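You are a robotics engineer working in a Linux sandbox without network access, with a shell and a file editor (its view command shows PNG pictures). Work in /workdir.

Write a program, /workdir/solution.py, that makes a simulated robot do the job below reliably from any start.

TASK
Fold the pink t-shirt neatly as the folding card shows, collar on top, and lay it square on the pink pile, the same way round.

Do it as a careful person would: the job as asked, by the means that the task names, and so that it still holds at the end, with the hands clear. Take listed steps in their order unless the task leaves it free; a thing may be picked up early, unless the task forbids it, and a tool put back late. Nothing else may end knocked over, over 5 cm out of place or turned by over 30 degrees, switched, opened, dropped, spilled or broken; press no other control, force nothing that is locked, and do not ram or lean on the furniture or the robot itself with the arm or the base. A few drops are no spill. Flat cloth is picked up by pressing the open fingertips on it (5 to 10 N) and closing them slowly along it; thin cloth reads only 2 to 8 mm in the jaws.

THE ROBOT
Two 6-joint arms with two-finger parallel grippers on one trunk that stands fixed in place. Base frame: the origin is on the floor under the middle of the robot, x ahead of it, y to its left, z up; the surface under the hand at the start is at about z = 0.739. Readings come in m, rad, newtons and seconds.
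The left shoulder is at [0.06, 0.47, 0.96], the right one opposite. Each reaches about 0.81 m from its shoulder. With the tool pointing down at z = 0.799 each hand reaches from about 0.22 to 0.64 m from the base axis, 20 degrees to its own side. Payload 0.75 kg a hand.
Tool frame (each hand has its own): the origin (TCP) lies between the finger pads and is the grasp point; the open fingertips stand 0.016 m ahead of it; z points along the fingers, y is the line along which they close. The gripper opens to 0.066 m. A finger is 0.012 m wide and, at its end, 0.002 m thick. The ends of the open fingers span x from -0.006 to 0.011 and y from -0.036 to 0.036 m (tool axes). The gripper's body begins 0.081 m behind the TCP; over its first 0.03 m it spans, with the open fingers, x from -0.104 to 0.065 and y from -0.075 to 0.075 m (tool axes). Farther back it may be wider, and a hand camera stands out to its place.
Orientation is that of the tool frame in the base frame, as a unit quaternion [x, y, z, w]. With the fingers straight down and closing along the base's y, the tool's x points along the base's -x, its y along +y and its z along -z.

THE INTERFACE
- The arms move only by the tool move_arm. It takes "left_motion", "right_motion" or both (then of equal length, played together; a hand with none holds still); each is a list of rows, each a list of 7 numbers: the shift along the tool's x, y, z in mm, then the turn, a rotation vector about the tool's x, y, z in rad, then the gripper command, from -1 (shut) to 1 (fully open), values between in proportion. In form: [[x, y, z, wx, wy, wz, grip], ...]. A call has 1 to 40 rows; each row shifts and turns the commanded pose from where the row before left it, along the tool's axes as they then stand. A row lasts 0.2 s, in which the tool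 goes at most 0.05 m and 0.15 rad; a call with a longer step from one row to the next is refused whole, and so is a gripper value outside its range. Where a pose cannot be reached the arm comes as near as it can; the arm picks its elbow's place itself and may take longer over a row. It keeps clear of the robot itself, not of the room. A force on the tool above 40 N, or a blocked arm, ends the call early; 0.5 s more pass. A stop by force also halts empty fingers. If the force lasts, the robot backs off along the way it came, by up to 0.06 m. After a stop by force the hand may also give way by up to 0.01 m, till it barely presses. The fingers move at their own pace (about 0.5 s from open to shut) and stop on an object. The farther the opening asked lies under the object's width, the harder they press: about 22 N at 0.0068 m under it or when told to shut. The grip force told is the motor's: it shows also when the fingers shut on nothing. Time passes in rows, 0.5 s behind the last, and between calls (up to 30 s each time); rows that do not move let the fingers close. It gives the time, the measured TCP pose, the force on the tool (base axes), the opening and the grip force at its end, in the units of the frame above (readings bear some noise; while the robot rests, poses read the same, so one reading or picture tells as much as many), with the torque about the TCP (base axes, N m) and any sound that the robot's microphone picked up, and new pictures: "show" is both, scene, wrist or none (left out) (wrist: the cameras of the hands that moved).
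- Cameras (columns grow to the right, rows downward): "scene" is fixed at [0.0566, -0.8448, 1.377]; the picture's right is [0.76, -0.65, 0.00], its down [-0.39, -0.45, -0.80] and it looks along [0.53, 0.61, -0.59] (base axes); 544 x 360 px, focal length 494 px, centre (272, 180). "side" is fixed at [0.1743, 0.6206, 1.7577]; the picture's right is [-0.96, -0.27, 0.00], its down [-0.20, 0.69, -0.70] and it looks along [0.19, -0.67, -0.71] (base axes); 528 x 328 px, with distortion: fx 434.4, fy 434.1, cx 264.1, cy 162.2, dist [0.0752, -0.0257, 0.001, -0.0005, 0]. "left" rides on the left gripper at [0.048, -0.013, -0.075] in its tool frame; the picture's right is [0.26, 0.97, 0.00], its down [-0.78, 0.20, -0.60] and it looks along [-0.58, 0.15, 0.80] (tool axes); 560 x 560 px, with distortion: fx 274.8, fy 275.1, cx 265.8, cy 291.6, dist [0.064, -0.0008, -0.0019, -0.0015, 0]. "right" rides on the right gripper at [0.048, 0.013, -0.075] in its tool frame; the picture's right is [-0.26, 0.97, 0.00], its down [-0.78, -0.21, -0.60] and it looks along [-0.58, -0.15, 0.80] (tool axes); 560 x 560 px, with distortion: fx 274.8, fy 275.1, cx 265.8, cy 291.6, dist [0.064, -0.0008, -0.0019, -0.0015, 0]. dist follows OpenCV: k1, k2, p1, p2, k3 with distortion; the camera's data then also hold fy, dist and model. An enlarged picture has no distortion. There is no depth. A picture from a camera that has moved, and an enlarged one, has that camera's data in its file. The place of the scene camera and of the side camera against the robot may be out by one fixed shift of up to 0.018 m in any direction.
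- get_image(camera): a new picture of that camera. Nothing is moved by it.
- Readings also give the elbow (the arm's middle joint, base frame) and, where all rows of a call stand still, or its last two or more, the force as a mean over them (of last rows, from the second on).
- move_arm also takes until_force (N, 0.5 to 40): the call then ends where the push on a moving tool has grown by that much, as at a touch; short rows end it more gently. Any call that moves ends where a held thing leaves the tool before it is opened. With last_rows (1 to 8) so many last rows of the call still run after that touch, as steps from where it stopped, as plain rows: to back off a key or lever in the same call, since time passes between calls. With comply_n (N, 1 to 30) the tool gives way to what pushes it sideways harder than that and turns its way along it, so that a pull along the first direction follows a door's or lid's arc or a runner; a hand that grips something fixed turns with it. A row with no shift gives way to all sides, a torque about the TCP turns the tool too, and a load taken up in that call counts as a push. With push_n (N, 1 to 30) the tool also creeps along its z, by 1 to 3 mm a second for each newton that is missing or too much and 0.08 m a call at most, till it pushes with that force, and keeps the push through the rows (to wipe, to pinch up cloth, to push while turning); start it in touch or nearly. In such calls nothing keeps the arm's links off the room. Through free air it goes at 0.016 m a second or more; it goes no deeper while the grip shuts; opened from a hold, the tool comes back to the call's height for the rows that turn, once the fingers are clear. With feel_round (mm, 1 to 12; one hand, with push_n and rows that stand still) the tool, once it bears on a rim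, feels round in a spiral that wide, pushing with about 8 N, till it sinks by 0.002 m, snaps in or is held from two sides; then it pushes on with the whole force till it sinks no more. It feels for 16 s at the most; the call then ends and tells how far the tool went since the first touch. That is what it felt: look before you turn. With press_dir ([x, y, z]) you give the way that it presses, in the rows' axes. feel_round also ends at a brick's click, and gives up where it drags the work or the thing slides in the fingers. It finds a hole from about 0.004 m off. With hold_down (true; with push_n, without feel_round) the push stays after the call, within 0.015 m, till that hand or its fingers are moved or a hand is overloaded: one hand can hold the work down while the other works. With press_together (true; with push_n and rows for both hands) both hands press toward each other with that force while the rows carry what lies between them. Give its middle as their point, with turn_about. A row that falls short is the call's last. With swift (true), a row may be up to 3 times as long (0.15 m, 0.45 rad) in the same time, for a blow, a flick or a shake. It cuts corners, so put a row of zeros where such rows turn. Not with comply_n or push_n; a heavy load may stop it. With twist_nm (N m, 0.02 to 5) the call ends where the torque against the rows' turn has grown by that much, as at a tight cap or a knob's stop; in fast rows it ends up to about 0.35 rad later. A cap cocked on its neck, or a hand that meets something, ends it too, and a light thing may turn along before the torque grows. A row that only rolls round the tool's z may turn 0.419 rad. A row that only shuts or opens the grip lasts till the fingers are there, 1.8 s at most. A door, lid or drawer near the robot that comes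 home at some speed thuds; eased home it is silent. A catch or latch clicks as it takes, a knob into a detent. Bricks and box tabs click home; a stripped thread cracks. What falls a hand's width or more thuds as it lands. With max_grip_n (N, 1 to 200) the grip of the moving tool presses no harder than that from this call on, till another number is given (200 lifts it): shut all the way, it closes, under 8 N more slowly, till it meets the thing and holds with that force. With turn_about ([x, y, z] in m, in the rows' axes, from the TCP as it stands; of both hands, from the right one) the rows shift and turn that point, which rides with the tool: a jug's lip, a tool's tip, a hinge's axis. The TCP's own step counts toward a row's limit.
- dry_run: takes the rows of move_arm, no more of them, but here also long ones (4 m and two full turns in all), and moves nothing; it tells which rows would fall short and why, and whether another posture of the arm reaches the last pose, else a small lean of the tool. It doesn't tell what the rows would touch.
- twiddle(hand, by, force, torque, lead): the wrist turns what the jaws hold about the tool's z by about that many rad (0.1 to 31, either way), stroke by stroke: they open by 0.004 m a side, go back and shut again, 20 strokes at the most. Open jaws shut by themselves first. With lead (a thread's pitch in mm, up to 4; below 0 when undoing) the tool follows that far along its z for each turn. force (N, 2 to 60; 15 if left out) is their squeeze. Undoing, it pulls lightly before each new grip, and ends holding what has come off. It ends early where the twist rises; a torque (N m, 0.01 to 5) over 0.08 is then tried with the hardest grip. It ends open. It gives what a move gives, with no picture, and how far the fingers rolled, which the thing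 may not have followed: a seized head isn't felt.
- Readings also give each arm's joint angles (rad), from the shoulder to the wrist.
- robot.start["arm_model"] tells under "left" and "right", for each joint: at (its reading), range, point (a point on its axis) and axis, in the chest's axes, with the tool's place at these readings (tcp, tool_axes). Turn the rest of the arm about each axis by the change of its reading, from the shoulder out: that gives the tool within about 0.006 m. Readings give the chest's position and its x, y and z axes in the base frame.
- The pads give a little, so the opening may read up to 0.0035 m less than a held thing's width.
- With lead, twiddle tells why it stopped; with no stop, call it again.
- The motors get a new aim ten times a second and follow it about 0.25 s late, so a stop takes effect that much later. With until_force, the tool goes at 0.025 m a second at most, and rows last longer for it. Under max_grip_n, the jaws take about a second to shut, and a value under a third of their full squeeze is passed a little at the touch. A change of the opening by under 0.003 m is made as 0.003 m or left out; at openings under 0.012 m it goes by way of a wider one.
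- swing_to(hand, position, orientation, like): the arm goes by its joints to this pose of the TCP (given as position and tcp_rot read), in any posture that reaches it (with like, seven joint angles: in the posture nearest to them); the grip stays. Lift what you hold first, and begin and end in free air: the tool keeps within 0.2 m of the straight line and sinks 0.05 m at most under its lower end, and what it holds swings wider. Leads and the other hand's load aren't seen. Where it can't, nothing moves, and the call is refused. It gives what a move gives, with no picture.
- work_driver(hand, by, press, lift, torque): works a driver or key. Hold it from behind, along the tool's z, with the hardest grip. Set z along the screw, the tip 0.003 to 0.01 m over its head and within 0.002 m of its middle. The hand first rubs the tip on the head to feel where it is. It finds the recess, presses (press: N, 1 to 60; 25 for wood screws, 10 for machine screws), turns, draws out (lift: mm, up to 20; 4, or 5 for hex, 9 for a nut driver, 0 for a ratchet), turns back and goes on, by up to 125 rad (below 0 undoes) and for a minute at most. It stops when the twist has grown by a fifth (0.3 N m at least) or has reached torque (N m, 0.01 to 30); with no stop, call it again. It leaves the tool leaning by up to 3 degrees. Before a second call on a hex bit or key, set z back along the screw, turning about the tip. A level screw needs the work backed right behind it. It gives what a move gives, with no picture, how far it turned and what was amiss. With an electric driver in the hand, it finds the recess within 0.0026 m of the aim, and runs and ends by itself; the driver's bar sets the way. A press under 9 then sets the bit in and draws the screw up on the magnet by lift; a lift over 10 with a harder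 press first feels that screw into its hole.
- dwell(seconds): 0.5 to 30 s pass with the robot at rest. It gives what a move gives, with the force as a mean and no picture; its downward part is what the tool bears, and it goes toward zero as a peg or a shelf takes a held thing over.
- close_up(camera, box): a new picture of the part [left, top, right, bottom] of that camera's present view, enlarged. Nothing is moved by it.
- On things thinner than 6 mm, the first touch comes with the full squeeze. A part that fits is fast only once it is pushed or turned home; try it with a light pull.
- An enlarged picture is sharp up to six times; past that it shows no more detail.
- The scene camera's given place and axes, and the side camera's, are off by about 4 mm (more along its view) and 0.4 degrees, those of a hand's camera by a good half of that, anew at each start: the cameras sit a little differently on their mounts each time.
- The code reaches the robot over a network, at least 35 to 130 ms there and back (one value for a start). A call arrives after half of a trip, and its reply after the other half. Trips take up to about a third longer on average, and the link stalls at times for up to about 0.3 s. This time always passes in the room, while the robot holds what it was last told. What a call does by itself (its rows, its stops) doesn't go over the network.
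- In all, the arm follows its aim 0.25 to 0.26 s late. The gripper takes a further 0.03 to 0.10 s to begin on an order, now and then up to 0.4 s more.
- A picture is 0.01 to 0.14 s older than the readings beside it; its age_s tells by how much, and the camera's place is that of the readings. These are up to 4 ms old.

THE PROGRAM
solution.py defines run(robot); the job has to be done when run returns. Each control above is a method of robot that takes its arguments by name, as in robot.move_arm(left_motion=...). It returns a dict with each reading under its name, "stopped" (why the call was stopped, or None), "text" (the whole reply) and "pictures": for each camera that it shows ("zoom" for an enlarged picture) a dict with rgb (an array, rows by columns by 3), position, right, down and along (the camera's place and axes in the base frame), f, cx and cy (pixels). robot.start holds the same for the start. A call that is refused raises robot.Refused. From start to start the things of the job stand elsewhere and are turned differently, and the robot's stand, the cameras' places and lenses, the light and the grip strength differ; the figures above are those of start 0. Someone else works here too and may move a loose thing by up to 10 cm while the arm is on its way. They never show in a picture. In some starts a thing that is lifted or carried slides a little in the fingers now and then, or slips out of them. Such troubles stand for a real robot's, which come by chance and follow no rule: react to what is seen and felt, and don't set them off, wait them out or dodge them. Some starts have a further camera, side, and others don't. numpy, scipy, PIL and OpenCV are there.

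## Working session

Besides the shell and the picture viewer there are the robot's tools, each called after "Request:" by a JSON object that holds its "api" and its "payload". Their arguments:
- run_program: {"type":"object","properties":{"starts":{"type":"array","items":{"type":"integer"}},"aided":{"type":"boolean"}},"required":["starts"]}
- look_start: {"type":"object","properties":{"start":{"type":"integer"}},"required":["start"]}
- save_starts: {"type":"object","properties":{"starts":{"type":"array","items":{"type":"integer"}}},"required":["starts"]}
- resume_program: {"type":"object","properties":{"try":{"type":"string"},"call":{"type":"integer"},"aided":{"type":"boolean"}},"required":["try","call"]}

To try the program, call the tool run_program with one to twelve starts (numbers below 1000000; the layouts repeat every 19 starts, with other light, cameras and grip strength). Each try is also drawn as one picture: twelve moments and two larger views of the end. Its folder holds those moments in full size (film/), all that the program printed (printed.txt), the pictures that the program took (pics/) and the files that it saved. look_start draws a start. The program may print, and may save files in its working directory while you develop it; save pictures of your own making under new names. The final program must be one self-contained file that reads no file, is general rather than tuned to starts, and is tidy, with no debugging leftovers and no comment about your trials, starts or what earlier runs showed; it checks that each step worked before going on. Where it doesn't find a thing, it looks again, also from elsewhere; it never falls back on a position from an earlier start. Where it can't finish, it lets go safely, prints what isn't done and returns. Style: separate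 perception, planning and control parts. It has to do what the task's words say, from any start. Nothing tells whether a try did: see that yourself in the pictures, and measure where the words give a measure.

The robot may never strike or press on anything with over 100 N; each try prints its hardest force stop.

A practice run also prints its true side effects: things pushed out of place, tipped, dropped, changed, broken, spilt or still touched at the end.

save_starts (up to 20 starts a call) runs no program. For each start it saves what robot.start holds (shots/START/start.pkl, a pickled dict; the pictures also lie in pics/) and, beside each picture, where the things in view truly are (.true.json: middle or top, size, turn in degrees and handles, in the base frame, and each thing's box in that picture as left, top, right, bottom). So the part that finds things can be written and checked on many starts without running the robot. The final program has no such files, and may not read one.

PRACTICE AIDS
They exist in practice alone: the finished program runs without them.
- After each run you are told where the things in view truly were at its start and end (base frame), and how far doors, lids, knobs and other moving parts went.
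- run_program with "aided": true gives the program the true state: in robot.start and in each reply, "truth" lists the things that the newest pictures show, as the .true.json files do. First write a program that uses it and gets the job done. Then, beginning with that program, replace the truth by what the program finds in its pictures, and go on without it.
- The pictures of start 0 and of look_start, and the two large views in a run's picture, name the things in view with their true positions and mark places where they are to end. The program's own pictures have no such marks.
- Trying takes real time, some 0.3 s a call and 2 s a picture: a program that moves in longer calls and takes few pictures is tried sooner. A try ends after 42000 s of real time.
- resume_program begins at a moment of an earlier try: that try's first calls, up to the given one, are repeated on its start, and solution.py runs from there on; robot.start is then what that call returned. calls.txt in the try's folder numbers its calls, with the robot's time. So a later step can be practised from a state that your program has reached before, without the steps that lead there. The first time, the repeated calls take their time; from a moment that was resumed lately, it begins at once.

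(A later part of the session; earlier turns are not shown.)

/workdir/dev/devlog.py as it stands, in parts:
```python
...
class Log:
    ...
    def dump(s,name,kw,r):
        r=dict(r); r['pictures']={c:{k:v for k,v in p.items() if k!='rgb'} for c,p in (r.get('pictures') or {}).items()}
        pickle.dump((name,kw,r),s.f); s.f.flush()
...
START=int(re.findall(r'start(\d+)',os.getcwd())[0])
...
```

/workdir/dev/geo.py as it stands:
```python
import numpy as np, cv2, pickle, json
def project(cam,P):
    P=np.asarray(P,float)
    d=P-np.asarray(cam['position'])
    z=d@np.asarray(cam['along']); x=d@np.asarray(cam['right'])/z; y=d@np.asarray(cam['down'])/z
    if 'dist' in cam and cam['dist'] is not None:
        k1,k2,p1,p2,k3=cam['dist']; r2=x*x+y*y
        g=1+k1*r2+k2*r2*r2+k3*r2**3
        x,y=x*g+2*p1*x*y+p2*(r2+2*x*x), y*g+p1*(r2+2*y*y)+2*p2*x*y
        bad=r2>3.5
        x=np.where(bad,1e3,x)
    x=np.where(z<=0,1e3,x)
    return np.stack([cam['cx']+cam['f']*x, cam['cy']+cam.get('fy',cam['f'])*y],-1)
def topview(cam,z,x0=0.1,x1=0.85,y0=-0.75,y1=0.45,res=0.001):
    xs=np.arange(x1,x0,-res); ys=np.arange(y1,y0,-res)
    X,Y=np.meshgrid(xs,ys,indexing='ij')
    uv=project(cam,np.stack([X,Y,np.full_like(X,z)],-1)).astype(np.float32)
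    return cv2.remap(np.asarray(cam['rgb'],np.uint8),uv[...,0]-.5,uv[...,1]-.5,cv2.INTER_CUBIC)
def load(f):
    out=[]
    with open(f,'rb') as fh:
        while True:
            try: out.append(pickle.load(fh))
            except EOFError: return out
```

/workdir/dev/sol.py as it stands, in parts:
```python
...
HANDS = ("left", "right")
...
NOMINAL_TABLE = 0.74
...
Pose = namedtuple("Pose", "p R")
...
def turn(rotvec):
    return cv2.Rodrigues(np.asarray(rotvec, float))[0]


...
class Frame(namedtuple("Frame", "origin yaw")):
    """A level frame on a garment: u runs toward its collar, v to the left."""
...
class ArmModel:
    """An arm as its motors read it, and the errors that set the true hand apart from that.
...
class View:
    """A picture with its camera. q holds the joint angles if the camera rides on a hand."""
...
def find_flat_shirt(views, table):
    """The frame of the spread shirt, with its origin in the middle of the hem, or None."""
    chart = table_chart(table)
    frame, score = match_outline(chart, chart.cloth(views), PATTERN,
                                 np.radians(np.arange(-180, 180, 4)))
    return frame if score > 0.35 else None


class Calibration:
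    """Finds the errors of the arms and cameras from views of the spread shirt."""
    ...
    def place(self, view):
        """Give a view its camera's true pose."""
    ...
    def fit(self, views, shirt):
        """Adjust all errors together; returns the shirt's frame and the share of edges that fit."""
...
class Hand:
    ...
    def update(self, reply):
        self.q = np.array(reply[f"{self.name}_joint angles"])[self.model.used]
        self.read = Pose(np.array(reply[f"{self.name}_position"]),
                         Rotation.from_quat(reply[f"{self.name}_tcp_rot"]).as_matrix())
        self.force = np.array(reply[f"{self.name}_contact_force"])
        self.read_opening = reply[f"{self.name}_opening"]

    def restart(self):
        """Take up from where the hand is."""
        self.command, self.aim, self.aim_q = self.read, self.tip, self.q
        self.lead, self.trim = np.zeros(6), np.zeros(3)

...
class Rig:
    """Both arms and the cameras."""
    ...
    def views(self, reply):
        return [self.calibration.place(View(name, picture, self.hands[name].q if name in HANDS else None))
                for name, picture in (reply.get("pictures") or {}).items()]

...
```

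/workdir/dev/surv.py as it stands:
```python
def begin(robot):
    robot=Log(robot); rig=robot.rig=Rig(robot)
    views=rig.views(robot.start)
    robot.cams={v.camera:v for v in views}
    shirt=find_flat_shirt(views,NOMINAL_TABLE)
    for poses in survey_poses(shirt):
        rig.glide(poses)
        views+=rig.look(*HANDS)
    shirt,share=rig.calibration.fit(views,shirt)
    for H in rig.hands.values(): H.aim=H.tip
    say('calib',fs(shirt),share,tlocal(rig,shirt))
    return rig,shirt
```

View /tmp/m.png

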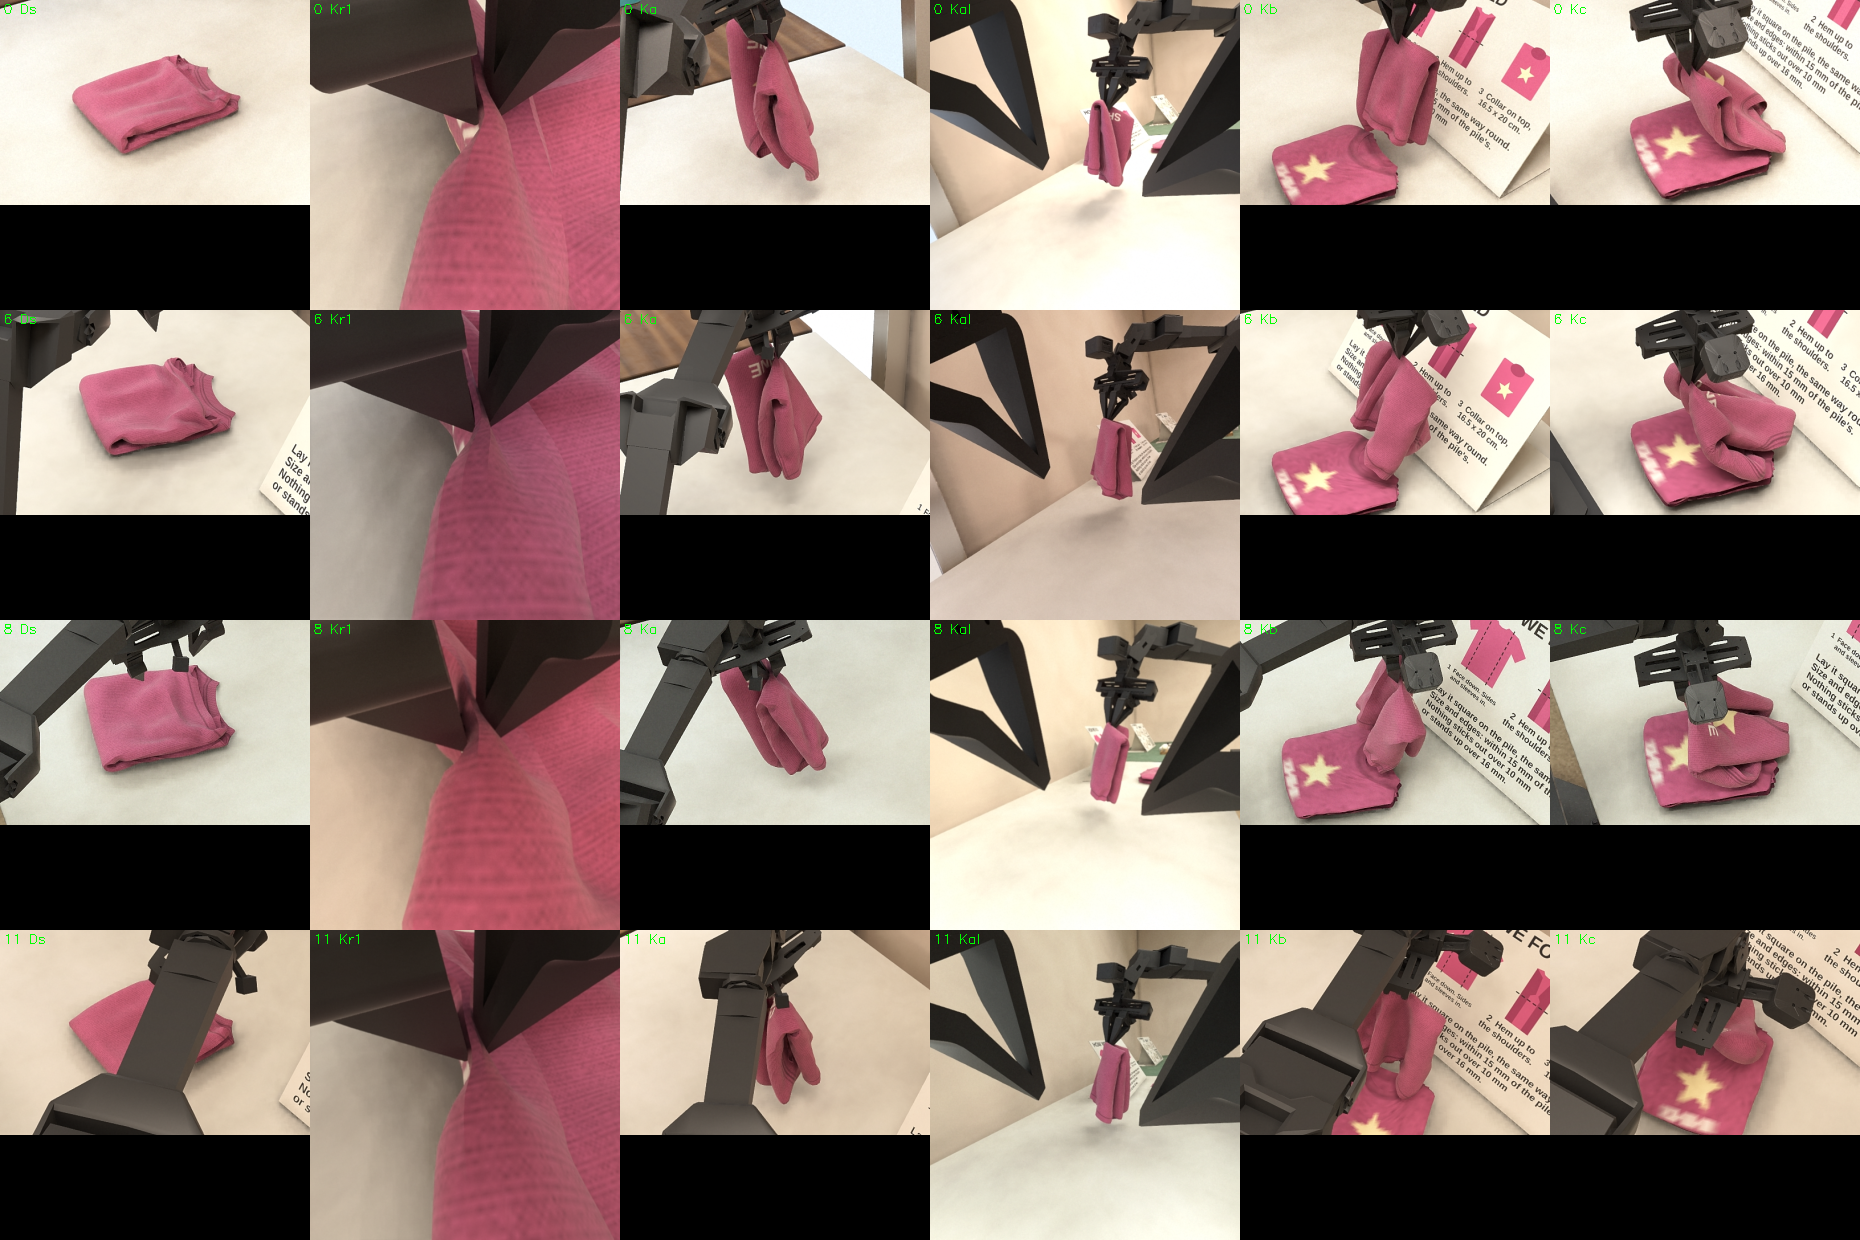

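```bash
cd /workdir; grep -n -B4 -A3 '^D ' runs/008_start11/dev.txt | cut -c1-150; grep -B4 '^D ' runs/008_start8/dev.txt | cut -c1-40
cat > dev/state.py <<'E'
"""state.py RUN CALL: rebuild calibration and commanded poses of an earlier try for resume_program."""
import sys,pickle; sys.path.insert(0,'/workdir/dev')
from sol import *
from geo import load
def views_of(run):
    out=[]
    for n,cam,pose,q,pic in load(f'/workdir/runs/{run}/views.pkl'):
        v=View(cam,dict(pic,rgb=cv2.imread(f'/workdir/runs/{run}/pics/{n:03d}_{cam}.png')[...,::-1]),q); v.n=n; v.pose=Pose(*pose); out.append(v)
    return out
if __name__=='__main__':
    run,call=sys.argv[1],int(sys.argv[2]); L=load(f'/workdir/runs/{run}/log.pkl'); st=L[0][2]
    models={h:ArmModel(st,h) for h in HANDS}; cal=Calibration(models)
    vs=[cal.place(v) for v in views_of(run) if v.n<=18]
    shirt,share=cal.fit(vs,find_flat_shirt([v for v in vs if v.n==0],NOMINAL_TABLE)); print(shirt,share)
    rd=lambda r,h:Pose(np.array(r[h+'_position']),Rotation.from_quat(r[h+'_tcp_rot']).as_matrix())
    cmd={h:rd(st,h) for h in HANDS}; op={}; T={}
    for name,kw,r in L[:call+1]:
        for t in sorted(r.get('truth') or [],key=lambda t:t['centre'][2]): T[t['name']]=t
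        if name!='move_arm': continue
        last=r
        for h in HANDS:
            for row in kw.get(h+'_motion',[]): c=cmd[h]; cmd[h]=Pose(c.p+c.R@row[:3]/1000,c.R@turn(row[3:6])); op[h]=(row[6]+1)*.033
            if r['stopped'] and h+'_motion' in kw: cmd[h]=rd(r,h)
    print({h:cmd[h].p-rd(last,h).p for h in HANDS})
    pickle.dump(dict(start=st,last=last,errors={h:m.errors for h,m in models.items()},fixed=cal.fixed,cmd={h:tuple(c) for h,c in cmd.items()},op=op,z=shirt.origin[2],T=T),open(f'/workdir/dev/state_{run.split("start")[1]}.pkl','wb'))
E
cat >> dev/surv.py <<'E'
def resume(robot):
    S=pickle.load(open(f'/workdir/dev/state_{START}.pkl','rb'))
    robot=Log(robot); robot.start=S['start']; rig=robot.rig=Rig(robot); rig.calibration.fixed=S['fixed']; robot.last=S['last']
    for h,H in rig.hands.items():
        H.model.errors=S['errors'][h]; H.update(S['last']); H.restart(); H.command=Pose(*S['cmd'][h]); H.opening=S['op'][h]
    robot.cams={c:rig.calibration.place(View(c,dict(p,rgb=np.zeros((int(p['cy']*2)-6,int(p['cx']*2)-6,3))))) for c,p in S['start']['pictures'].items() if c not in HANDS}
    t=S['T']['folded pink t-shirt']
    return rig,S['z'],Frame(np.r_[t['centre'][:2],S['z']+0.042],np.radians(t['yaw']+90))
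E
ls runs/008_start11/pics | grep png | head -24 | tr '\n' ' '
```

```text
115-[102] move 2s t=109.8 | l [422 165 943] e[ 1.8  5.2 -6.7] F[ 7 -6  1] o25.2 | r [ 419 -162  944] e[-0.5 -2.4 -6.3] F[7 6 0] o24.8 
116-[103] move 3s t=114.5 | l [ 438  174 1011] e[-1.9 -0.2 -2.1] F[-7  3 -2] o64.1 | r [ 438 -146 1011] e[-2.2 -0.1 -2.3] F[-8 -4 -2] o64.1 
117-[104] get_ 1s t=None left
118-[105] get_ 1s t=None right
119:D (185,17,-1.4) 0.62 ([[366, -24], [382, 38], [319, -44], [318, 57], [385, 7]], 32) -270:86 -84:85 -82:84 u195:371 u192:377 u194:378
120-[106] clos 0s t=None scene
121-[107] move 1s t=116.6 | l [358 300 949] e[-2.  -0.3 -0.9] F[ 4 -3  0] o64.1 
122-[108] move 1s t=118.5 | r [382  11 792] e[-2.3 -1.2 -2.3] F[-5 -8  1] o64.1 
[103] move 3s t=126.3 | l [421 159 945] 
[104] move 3s t=131.0 | l [ 438  187 101
[105] get_ 1s t=None left
[106] get_ 1s t=None right
D (168,37,-2.9) 0.48 ([[377, -28], [348,
000_left.png 000_right.png 000_scene.png 000_side.png 002_left.png 003_right.png 005_left.png 006_right.png 009_left.png 010_right.png 013_left.png 014_right.png 016_left.png 017_right.png 020_left.png 021_right.png 023_right.png 025_right.png 028_right.png 030_right.png 032_right.png 033_left.png 038_zoom.png 039_zoom.png 
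```

```bash
cd /workdir && ls -la dev dev/src runs | head -120 && cat dev/src/a_geometry.py
```

```text
dev:
total 872
drwxr-xr-x 3 agent agent   4096 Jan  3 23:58 .
drwxr-xr-x 8 agent agent   4096 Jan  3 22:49 ..
-rwxr-xr-x 1 agent agent    209 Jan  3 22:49 build.sh
-rw-r--r-- 1 agent agent 753994 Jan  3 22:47 cal.pkl
-rw-r--r-- 1 agent agent   3762 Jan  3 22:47 cal.py
-rw-r--r-- 1 agent agent   4051 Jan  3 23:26 devlog.py
-rw-r--r-- 1 agent agent   1439 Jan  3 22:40 e1.py
-rw-r--r-- 1 agent agent   1865 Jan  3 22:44 e2.py
-rw-r--r-- 1 agent agent   2033 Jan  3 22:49 e3.py
-rw-r--r-- 1 agent agent   2096 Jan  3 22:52 e4.py
-rw-r--r-- 1 agent agent   1262 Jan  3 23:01 e5.py
-rw-r--r-- 1 agent agent   4782 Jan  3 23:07 e6.py
-rw-r--r-- 1 agent agent  10973 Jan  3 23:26 e7.py
-rw-r--r-- 1 agent agent   2363 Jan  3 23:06 fake.py
-rw-r--r-- 1 agent agent   1063 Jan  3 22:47 geo.py
-rw-r--r-- 1 agent agent   1461 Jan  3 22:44 kin.py
-rw-r--r-- 1 agent agent   3405 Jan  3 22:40 lib0.py
-rw-r--r-- 1 agent agent    656 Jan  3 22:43 m.py
-rw-r--r-- 1 agent agent    791 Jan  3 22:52 mm.py
-rw-r--r-- 1 agent agent   1006 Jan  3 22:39 mont.py
-rw-r--r-- 1 agent agent  29463 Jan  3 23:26 sol.py
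drwxr-xr-x 2 agent agent   4096 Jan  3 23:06 src
-rw-r--r-- 1 agent agent   1636 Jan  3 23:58 state.py
-rw-r--r-- 1 agent agent   1112 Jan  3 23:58 surv.py

dev/src:
total 44
drwxr-xr-x 2 agent agent  4096 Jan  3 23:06 .
drwxr-xr-x 3 agent agent  4096 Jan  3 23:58 ..
-rw-r--r-- 1 agent agent  8241 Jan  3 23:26 a_geometry.py
-rw-r--r-- 1 agent agent 11968 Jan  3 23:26 b_perception.py
-rw-r--r-- 1 agent agent  3109 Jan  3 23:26 c_planning.py
-rw-r--r-- 1 agent agent  6145 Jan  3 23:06 d_control.py

runs:
total 228
drwxr-xr-x 57 agent agent 4096 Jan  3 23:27 .
drwxr-xr-x  8 agent agent 4096 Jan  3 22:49 ..
drwxr-xr-x  4 agent agent 4096 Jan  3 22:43 002_start14
drwxr-xr-x  4 agent agent 4096 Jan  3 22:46 003_start10
drwxr-xr-x  4 agent agent 4096 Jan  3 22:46 003_start14
drwxr-xr-x  4 agent agent 4096 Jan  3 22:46 003_start17
drwxr-xr-x  4 agent agent 4096 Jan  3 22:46 003_start8
drwxr-xr-x  4 agent agent 4096 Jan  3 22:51 004_start0
drwxr-xr-x  4 agent agent 4096 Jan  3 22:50 004_start1
drwxr-xr-x  4 agent agent 4096 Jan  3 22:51 004_start11
drwxr-xr-x  4 agent agent 4096 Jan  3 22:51 004_start13
drwxr-xr-x  4 agent agent 4096 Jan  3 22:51 004_start15
drwxr-xr-x  4 agent agent 4096 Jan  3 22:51 004_start17
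drwxr-xr-x  4 agent agent 4096 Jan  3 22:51 004_start2
drwxr-xr-x  4 agent agent 4096 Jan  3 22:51 004_start3
drwxr-xr-x  4 agent agent 4096 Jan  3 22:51 004_start4
drwxr-xr-x  4 agent agent 4096 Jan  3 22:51 004_start5
drwxr-xr-x  4 agent agent 4096 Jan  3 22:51 004_start6
drwxr-xr-x  4 agent agent 4096 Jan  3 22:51 004_start7
drwxr-xr-x  4 agent agent 4096 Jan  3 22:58 005_start104
drwxr-xr-x  4 agent agent 4096 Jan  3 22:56 005_start123
drwxr-xr-x  4 agent agent 4096 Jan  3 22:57 005_start142
drwxr-xr-x  4 agent agent 4096 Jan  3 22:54 005_start161
drwxr-xr-x  4 agent agent 4096 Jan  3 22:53 005_start180
drwxr-xr-x  4 agent agent 4096 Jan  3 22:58 005_start199
drwxr-xr-x  4 agent agent 4096 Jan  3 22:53 005_start218
drwxr-xr-x  4 agent agent 4096 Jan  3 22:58 005_start28
drwxr-xr-x  4 agent agent 4096 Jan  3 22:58 005_start47
drwxr-xr-x  4 agent agent 4096 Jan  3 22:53 005_start66
drwxr-xr-x  4 agent agent 4096 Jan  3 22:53 005_start85
drwxr-xr-x  4 agent agent 4096 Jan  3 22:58 005_start9
drwxr-xr-x  4 agent agent 4096 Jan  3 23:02 006_start0
drwxr-xr-x  4 agent agent 4096 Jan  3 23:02 006_start9
drwxr-xr-x  4 agent agent 4096 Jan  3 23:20 007_start0
drwxr-xr-x  4 agent agent 4096 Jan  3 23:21 007_start1
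drwxr-xr-x  4 agent agent 4096 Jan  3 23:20 007_start10
drwxr-xr-x  4 agent agent 4096 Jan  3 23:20 007_start11
drwxr-xr-x  4 agent agent 4096 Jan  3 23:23 007_start2
drwxr-xr-x  4 agent agent 4096 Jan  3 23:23 007_start3
drwxr-xr-x  4 agent agent 4096 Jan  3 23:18 007_start4
drwxr-xr-x  4 agent agent 4096 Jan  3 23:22 007_start5
drwxr-xr-x  4 agent agent 4096 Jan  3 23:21 007_start6
drwxr-xr-x  4 agent agent 4096 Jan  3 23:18 007_start7
drwxr-xr-x  4 agent agent 4096 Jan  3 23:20 007_start8
drwxr-xr-x  4 agent agent 4096 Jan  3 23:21 007_start9
drwxr-xr-x  4 agent agent 4096 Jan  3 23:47 008_start0
drwxr-xr-x  4 agent agent 4096 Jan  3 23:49 008_start1
drwxr-xr-x  4 agent agent 4096 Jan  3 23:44 008_start11
drwxr-xr-x  4 agent agent 4096 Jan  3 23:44 008_start12
drwxr-xr-x  4 agent agent 4096 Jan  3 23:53 008_start13
drwxr-xr-x  4 agent agent 4096 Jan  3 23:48 008_start17
drwxr-xr-x  4 agent agent 4096 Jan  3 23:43 008_start2
drwxr-xr-x  4 agent agent 4096 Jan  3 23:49 008_start3
drwxr-xr-x  4 agent agent 4096 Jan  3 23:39 008_start4
drwxr-xr-x  4 agent agent 4096 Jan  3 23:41 008_start5
drwxr-xr-x  4 agent agent 4096 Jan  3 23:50 008_start6
drwxr-xr-x  4 agent agent 4096 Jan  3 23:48 008_start8
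"""Fold a t-shirt as the folding card shows and lay it square on its pile."""
from collections import namedtuple
from functools import cached_property

import cv2
import numpy as np
from scipy import ndimage
from scipy.optimize import least_squares
from scipy.spatial.transform import Rotation

HANDS = ("left", "right")
SIDE = {"left": 1, "right": -1}
UP = np.array([0.0, 0.0, 1.0])
FINGERS_DOWN = np.diag([-1.0, 1.0, -1.0])
TIP = np.array([0.0025, 0.0, 0.016])  # middle of the fingertips in the tool frame
FULL_OPENING = 0.066
NOMINAL_TABLE = 0.74

# Right half mirrored onto the left: (from the hem toward the collar, from the middle line).
_HALF_PATTERN = np.array([(0, 150.5), (231, 151), (217, 187), (297, 236), (306, 230), (334, 183),
                          (358, 136), (385, 68), (399, 50), (390, 33), (385, 12)]) / 1000
PATTERN = np.vstack([_HALF_PATTERN, _HALF_PATTERN[::-1] * [1, -1]])
CLOTH = 0.003  # height of the flat shirt's outline over the table


class Trouble(Exception):
    """A step did not work and cannot be put right."""


# ----------------------------------------------------------------------------------------------
# Geometry
# ----------------------------------------------------------------------------------------------

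Pose = namedtuple("Pose", "p R")


def unit(v):
    v = np.asarray(v, float)
    return v / np.linalg.norm(v)


def turn(rotvec):
    return cv2.Rodrigues(np.asarray(rotvec, float))[0]


def rotvec(matrix):
    return Rotation.from_matrix(matrix).as_rotvec()


def heading(angle):
    return np.array([np.cos(angle), np.sin(angle), 0.0])


def bearing(v):
    return np.arctan2(v[1], v[0])


def wrap(angle):
    return (angle + np.pi) % (2 * np.pi) - np.pi


def tool_axes(yaw, lean=0.0, toward=0.0):
    """Fingers down, turned by yaw, then leaned so that they point toward a bearing."""
    return turn(np.cross(heading(toward), UP) * lean) @ turn(UP * yaw) @ FINGERS_DOWN


def between(a, b, t):
    return Pose(a.p + (b.p - a.p) * t, turn(rotvec(b.R @ a.R.T) * t) @ a.R)


def steps_between(a, b, shift, angle):
    """How many steps of at most this shift and angle lead from one pose to another."""
    return int(max(np.linalg.norm(b.p - a.p) / shift, np.linalg.norm(rotvec(b.R @ a.R.T)) / angle)) + 1


def shifted(pose, by):
    return Pose(pose.p + by, pose.R)


class Frame(namedtuple("Frame", "origin yaw")):
    """A level frame on a garment: u runs toward its collar, v to the left."""

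    def to_base(self, u, v, height=0.0):
        return self.origin + self.direction(u, v) + np.multiply.outer(height, UP)

    def direction(self, u, v):
        return (np.multiply.outer(u, heading(self.yaw))
                + np.multiply.outer(v, heading(self.yaw + np.pi / 2)))

    def to_local(self, points):
        return ((points - self.origin) @ turn(UP * self.yaw))[..., :2]

    def moved(self, u, v, angle=0.0):
        return Frame(self.to_base(u, v), self.yaw + angle)


def outline_distance(points, polygon):
    """Distance of each point outside a clockwise polygon, and the outward normal there."""
    side = np.roll(polygon, -1, axis=0) - polygon
    offset = points[:, None] - polygon
    along = np.clip((offset * side).sum(-1) / (side * side).sum(-1), 0, 1)
    gap = np.linalg.norm(offset - along[..., None] * side, axis=-1)
    rows, nearest = np.arange(len(points)), gap.argmin(1)
    normal = (side[:, ::-1] * [-1, 1] / np.linalg.norm(side, axis=1)[:, None])[nearest]
    return gap[rows, nearest] * np.sign((offset[rows, nearest] * normal).sum(1)), normal


def clipped(polygon, normal, limit):
    """The part of a polygon that reaches no farther than a limit along a normal."""
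    beyond, corners = polygon @ normal - limit, []
    for a, b, at_a, at_b in zip(polygon, np.roll(polygon, -1, axis=0), beyond, np.roll(beyond, -1)):
        if at_a < 0:
            corners.append(a)
        if (at_a < 0) != (at_b < 0):
            corners.append(a + (b - a) * at_a / (at_a - at_b))
    return np.array(corners)


class ArmModel:
    """An arm as its motors read it, and the errors that set the true hand apart from that.

    errors: joint offsets (6), sag of four joints under weight (4), shift of the base (3),
    shift and turn of the hand camera on its mount (6).
    """

    ERROR_SPREAD = np.r_[0.02, 0.015, 0.02, 0.06, 0.04, 0.06, 0.008, 0.012, 0.03, 0.02,
                         [0.004] * 3, [0.002] * 3, [0.005] * 3]
    REACH = 0.585  # from the shoulder to the wrist, with the elbow still a little bent
    HAND = 0.216  # from the wrist to the fingertips

    def __init__(self, start, hand):
        model, chest = start["arm_model"][hand], np.array(start["chest position"])
        self.used = [i for i, axis in enumerate(model["axis"]) if np.linalg.norm(axis) > 0.5]
        self.home = np.array(model["at"])[self.used]
        self.limits = np.array(model["range"])[self.used]
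        self.points = np.array(model["point"])[self.used] + chest
        self.axes = [unit(model["axis"][i]) for i in self.used]
        self.tool = Pose(model["tcp"] + chest, turn(rotvec(np.array(model["tool_axes"]).T)))
        self.shoulder = self.points[1]
        self.errors = np.zeros(len(self.ERROR_SPREAD))

    def forward(self, q):
        """The TCP's pose at these joint angles, and its Jacobian."""
        R, t, points, axes = np.eye(3), np.zeros(3), [], []
        for point, axis, angle in zip(self.points, self.axes, q - self.home):
            points.append(R @ point + t)
            axes.append(R @ axis)
            joint = turn(axis * angle)
            R, t = R @ joint, t + R @ (point - joint @ point)
        pose = Pose(R @ self.tool.p + t, R @ self.tool.R)
        return pose, np.vstack([np.cross(axes, pose.p - np.array(points)).T, np.transpose(axes)])

    def true_forward(self, q):
        """The TCP's true pose, its Jacobian, and how the errors move the hand camera about it."""
        levers = self.forward(q)[1][2, 1:5]
        offsets = self.errors[:6] + np.r_[0, self.errors[6:10] * levers, 0]
        pose, jacobian = self.forward(q + offsets)
        by_errors = np.hstack([jacobian, jacobian[:, 1:5] * levers, np.eye(6, 3),
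                               np.kron(np.eye(2), pose.R)])
        return shifted(pose, self.errors[10:13]), jacobian, by_errors

    def corrected(self, q, read):
        """Where a pose that rides on the hand truly is, given where it is read."""
        nominal, true = self.forward(q)[0], self.true_forward(q)[0]
        R = true.R @ nominal.R.T
        return Pose(true.p + R @ (read.p - nominal.p), R @ read.R)

    def corrected_camera(self, q, read):
        tool = self.forward(q)[0]
        R = turn(tool.R @ self.errors[16:])
        place = tool.p + tool.R @ self.errors[13:16] + R @ (read.p - tool.p)
        return self.corrected(q, Pose(place, R @ read.R))

    def stretch(self, tip):
        """How far the wrist is beyond the arm's reach with the fingertips at a pose."""
        return np.linalg.norm(tip.p - self.HAND * tip.R[:, 2] - self.shoulder) - self.REACH

    def within_reach(self, tip):
        """A fingertip pose, leaned outward as far as it takes to reach it."""
        if self.stretch(tip) <= 0:
            return tip
        way, fingers = tip.p - self.shoulder, tip.R[:, 2]
        far = np.linalg.norm(way)
        allowed = (far ** 2 + self.HAND ** 2 - self.REACH ** 2) / (2 * far * self.HAND)
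        lean = np.arccos(fingers @ way / far) - np.arccos(min(allowed, 0.97))
        return Pose(tip.p, turn(unit(np.cross(fingers, way)) * lean) @ tip.R)

    def solve(self, tip, q):
        """Joint angles near q that truly bring the fingertips to a pose, and what is missing."""
        goal, lever = tip.p - tip.R @ TIP, np.array([1, 1, 1, 0.2, 0.2, 0.2])
        for _ in range(40):
            pose, jacobian, _ = self.true_forward(q)
            miss = np.r_[goal - pose.p, rotvec(tip.R @ pose.R.T)] * lever
            if np.linalg.norm(miss) < 1e-4:
                break
            jacobian = jacobian * lever[:, None]
            step = jacobian.T @ np.linalg.solve(jacobian @ jacobian.T + 1e-4 * np.eye(6), miss)
            q = np.clip(q + step * min(1, 0.3 / np.abs(step).max()), *self.limits.T)
        return q, np.linalg.norm(miss)
```

```bash
cd /workdir && cat dev/src/b_perception.py
```

```text
# ----------------------------------------------------------------------------------------------
# Perception
# ----------------------------------------------------------------------------------------------

class View:
    """A picture with its camera. q holds the joint angles if the camera rides on a hand."""

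    def __init__(self, camera, picture, q=None):
        self.camera, self.q, self.rgb = camera, q, np.asarray(picture["rgb"], np.uint8)
        axes = np.column_stack([picture["right"], picture["down"], picture["along"]])
        self.pose = self.read = Pose(np.array(picture["position"], float), turn(rotvec(axes)))
        self.matrix = np.array([[picture["f"], 0, picture["cx"] - 0.5],
                                [0, picture.get("fy", picture["f"]), picture["cy"] - 0.5],
                                [0, 0, 1]])
        self.dist = np.array(picture.get("dist", np.zeros(5)), float)

    def project(self, points):
        x, y, z = np.moveaxis((points - self.pose.p) @ self.pose.R, -1, 0)
        x, y = x / np.maximum(z, 1e-3), y / np.maximum(z, 1e-3)
        k1, k2, p1, p2, k3 = self.dist
        r2 = x * x + y * y
        gain = 1 + r2 * (k1 + r2 * (k2 + r2 * k3))
        bent = np.stack([x * gain + 2 * p1 * x * y + p2 * (r2 + 2 * x * x),
                         y * gain + p1 * (r2 + 2 * y * y) + 2 * p2 * x * y], -1)
        pixels = bent * np.diag(self.matrix)[:2] + self.matrix[:2, 2]
        return np.where(((z > 0.01) & (r2 < 2.5))[..., None], pixels, -1000.0)

    def rays(self, pixels):
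        """Directions in the camera's axes, one unit long along its view."""
        if len(pixels) == 0:
            return np.zeros((0, 3))
        flat = cv2.undistortPoints(np.asarray(pixels, float)[:, None], self.matrix, self.dist)
        return np.column_stack([flat[:, 0], np.ones(len(flat))])

    def on_plane(self, rays, z):
        """Where rays meet a level plane, and how far along the view that is."""
        rays = rays @ self.pose.R.T
        depth = (z - self.pose.p[2]) / np.minimum(rays[:, 2], -0.05)
        return self.pose.p + depth[:, None] * rays, depth

    def sample(self, image, points):
        """An image of this view read at a grid of points; zero outside the picture."""
        pixels = self.project(points).astype(np.float32)
        return cv2.remap(image, pixels[..., 0], pixels[..., 1], cv2.INTER_LINEAR)

    @cached_property
    def smooth(self):
        return cv2.GaussianBlur(self.rgb.astype(np.float32), (0, 0), 1.0)

    @cached_property
    def pink(self):
        red, green, blue = np.moveaxis(self.smooth, -1, 0)
        tint = ((red + blue) / 2 - green) / (red + green + blue + 40)
        return ndimage.binary_opening((tint > 0.065) & (red > green + 25), iterations=1)

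    @cached_property
    def dark(self):
        """The robot's own black parts."""
        level = np.median(self.smooth[self.pink, 0]) if self.pink.any() else 150
        return (self.smooth.max(-1) < 0.55 * level) & ~self.pink

    @cached_property
    def cloth(self):
        """Pink cloth with the prints on it."""
        return ndimage.binary_fill_holes(self.pink) & ~self.dark

    @cached_property
    def evidence(self):
        """1 on cloth, -1 where there is none, 0 where the robot hides the view."""
        hidden = ndimage.binary_dilation(self.dark, iterations=3)
        return (np.where(self.cloth, 1, -1) * ~hidden).astype(np.float32)

    @cached_property
    def edge_rays(self):
        """Rays through the line where cloth meets a bright background."""
        outlines = cv2.findContours(self.cloth.astype(np.uint8), cv2.RETR_EXTERNAL,
                                    cv2.CHAIN_APPROX_NONE)[0]
        outlines = [outline[::3, 0] for outline in outlines if len(outline) > 80]
        if not outlines:
            return np.zeros((0, 3))
        pixels = np.vstack(outlines)
        hidden = ndimage.binary_dilation(self.dark, iterations=6, border_value=1)
        pixels = pixels[~hidden[pixels[:, 1], pixels[:, 0]]]
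        slope = np.gradient(cv2.GaussianBlur(self.cloth.astype(np.float32), (0, 0), 2))
        normal = -np.column_stack([s[pixels[:, 1], pixels[:, 0]] for s in slope[::-1]])
        normal /= np.linalg.norm(normal, axis=1)[:, None] + 1e-9
        steps = np.arange(-4, 4.1, 0.5)
        across = pixels[:, None] + steps[:, None] * normal[:, None]
        green = ndimage.map_coordinates(self.smooth[..., 1], [across[..., 1], across[..., 0]],
                                        order=1)
        rise = np.maximum(np.diff(green, axis=1), 0) ** 2
        offset = rise @ (steps[1:] - 0.25) / (rise.sum(1) + 1e-9)
        return self.rays((pixels + offset[:, None] * normal)[green[:, -1] > 1.3 * green[:, 0]])


class Chart:
    """A grid of places on a level plane; rows run along the frame's u, columns along its v."""

    def __init__(self, frame, u_range, v_range, cell):
        self.frame, self.cell = frame, cell
        self.u, self.v = np.arange(*u_range, cell), np.arange(*v_range, cell)

    def points(self, height=0.0):
        return self.frame.to_base(*np.meshgrid(self.u, self.v, indexing="ij"), height)

    def cloth(self, views, height=0.0):
        """How far the views agree on cloth (1) or on none (-1) at each place."""
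        votes = np.array([view.sample(view.evidence, self.points(height)) for view in views])
        return votes.sum(0) / (np.abs(votes).sum(0) + 0.2)


def table_chart(z):
    return Chart(Frame(UP * z, 0.0), (0.0, 0.95), (-0.85, 0.7), 0.005)


def match_outline(chart, cloth, polygon, yaws):
    """The frame in which a polygon covers the cloth best, and how well (1 is perfect)."""
    middle = (polygon.min(0) + polygon.max(0)) / 2
    radius = int(np.linalg.norm(polygon - middle, axis=1).max() / chart.cell) + 8
    best = (-np.inf, None)
    for yaw in yaws:
        corners = (polygon - middle) @ turn(UP * yaw)[:2, :2].T / chart.cell + radius
        inside = cv2.fillPoly(np.zeros((2 * radius + 1,) * 2, np.float32),
                              [np.round(corners[:, ::-1]).astype(np.int32)], 1)
        rim = cv2.dilate(inside, cv2.getStructuringElement(cv2.MORPH_ELLIPSE, (13, 13))) - inside
        score = cv2.filter2D(cloth, -1, (inside / inside.sum() - rim / rim.sum()) / 2,
                             borderType=cv2.BORDER_CONSTANT)
        row, column = np.unravel_index(score.argmax(), score.shape)
        if score[row, column] > best[0]:
            found = chart.frame.moved(chart.u[row], chart.v[column], yaw).moved(*-middle)
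            best = (score[row, column], found)
    return best[::-1]


def find_flat_shirt(views, table):
    """The frame of the spread shirt, with its origin in the middle of the hem, or None."""
    chart = table_chart(table)
    frame, score = match_outline(chart, chart.cloth(views), PATTERN,
                                 np.radians(np.arange(-180, 180, 4)))
    return frame if score > 0.35 else None


class Calibration:
    """Finds the errors of the arms and cameras from views of the spread shirt."""

    FIXED_SPREAD = np.array([0.012] * 3 + [0.008] * 3)
    PLAY = np.array([0.001] * 3 + [0.003] * 3)
    SHIRT_SPREAD = np.array([0.1, 0.1, 0.02, 0.5])

    def __init__(self, models):
        self.models = models
        self.fixed = {"scene": np.zeros(6), "side": np.zeros(6)}

    def place(self, view):
        """Give a view its camera's true pose."""
        if view.camera in self.models:
            view.pose = self.models[view.camera].corrected_camera(view.q, view.read)
        else:
            error = self.fixed[view.camera]
            view.pose = Pose(view.read.p + error[:3], turn(error[3:]) @ view.read.R)
        return view

    def fit(self, views, shirt):
        """Adjust all errors together; returns the shirt's frame and the share of edges that fit."""
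        unknowns = {name: (model.errors, model.ERROR_SPREAD) for name, model in self.models.items()}
        unknowns.update({name: (error, self.FIXED_SPREAD) for name, error in self.fixed.items()})
        unknowns.update({view: (np.zeros(6), self.PLAY) for view in views})
        unknowns["shirt"] = (np.zeros(4), self.SHIRT_SPREAD)
        ends = np.cumsum([len(value) for value, _ in unknowns.values()])
        index = {key: np.arange(end - len(unknowns[key][0]), end) for key, end in zip(unknowns, ends)}
        prior = np.concatenate([spread for _, spread in unknowns.values()]) ** -2.0
        move = unknowns["shirt"][0]
        for scale in np.r_[np.geomspace(0.03, 0.001, 16), [0.001] * 3]:
            frame = Frame(shirt.origin + move[:3], shirt.yaw + move[3])
            normal = np.diag(prior)
            slope = prior * np.concatenate([value for value, _ in unknowns.values()])
            misses = []
            for view in views:
                miss, noise, jacobian = self._linearise(view, unknowns[view][0], frame)
                weight = (1 + (miss / (2 * scale)) ** 2) ** -2 / (noise ** 2 + 4 * scale ** 2)
                used = np.concatenate([index[view.camera], index[view], index["shirt"]])
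                normal[np.ix_(used, used)] += jacobian.T @ (jacobian * weight[:, None])
                slope[used] += jacobian.T @ (miss * weight)
                misses.append(np.abs(miss))
            step = np.linalg.solve(normal, -slope)
            for key, (value, _) in unknowns.items():
                value += step[index[key]]
        for view in views:
            self.place(view)
        misses = np.concatenate(misses)
        return frame, (misses < 0.003).sum() / max((misses < 0.02).sum(), 500)

    def _linearise(self, view, play, frame):
        """How far a view's edges miss the pattern, and how each unknown changes that."""
        self.place(view)
        pivot, by_errors = view.pose.p, np.eye(6)
        if view.camera in self.models:
            (pivot, _), _, by_errors = self.models[view.camera].true_forward(view.q)
        R = turn(play[3:])
        view.pose = Pose(pivot + play[:3] + R @ (view.pose.p - pivot), R @ view.pose.R)
        points, depth = view.on_plane(view.edge_rays, frame.origin[2] + CLOTH)
        miss, outward = outline_distance(frame.to_local(points), PATTERN)
        outward, sight = frame.direction(*outward.T), points - view.pose.p
        outward[:, 2] = -(outward * sight).sum(1) / np.minimum(sight[:, 2], -0.01)
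        by_camera = np.hstack([outward, np.cross(points - pivot, outward)])
        by_shirt = -np.column_stack([outward, np.cross(points - frame.origin, outward)[:, 2]])
        noise = 3 * depth / view.matrix[0, 0] * np.linalg.norm(outward, axis=1)
        return miss, noise, np.hstack([by_camera @ by_errors, by_camera, by_shirt])


def fit_outline(views, frame, polygon, height, reach=0.02, keep=None):
    """Slide a polygon onto the edges seen; returns its frame and the share of edges that fit."""
    points, trust = [], []
    for view in views:
        points.append(view.on_plane(view.edge_rays, frame.origin[2] + height)[0])
        sight = points[-1] - view.pose.p
        trust.append((sight[:, 2] / np.linalg.norm(sight, axis=1)) ** 2)
    points, trust = np.vstack(points), np.concatenate(trust)
    if keep:
        kept = keep(*frame.to_local(points).T)
        points, trust = points[kept], trust[kept]
    if len(points) < 20:
        return frame, 0.0
    pivot = np.median(frame.to_local(points), axis=0)
    frame, polygon = frame.moved(*pivot), polygon - pivot
    for scale in np.geomspace(reach, 0.002, 12):
        local = frame.to_local(points)
        miss, outward = outline_distance(local, polygon)
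        weight = trust * (1 + (miss / (2 * scale)) ** 2) ** -2
        jacobian = np.column_stack([outward, local[:, 0] * outward[:, 1] - local[:, 1] * outward[:, 0]])
        normal = jacobian.T @ (jacobian * weight[:, None]) + np.diag([1, 1, 0.02])
        frame = frame.moved(*np.linalg.solve(normal, jacobian.T @ (miss * weight)))
    return frame.moved(*-pivot), (np.abs(miss) < 0.005).sum() / max((np.abs(miss) < 0.03).sum(), 40)
```

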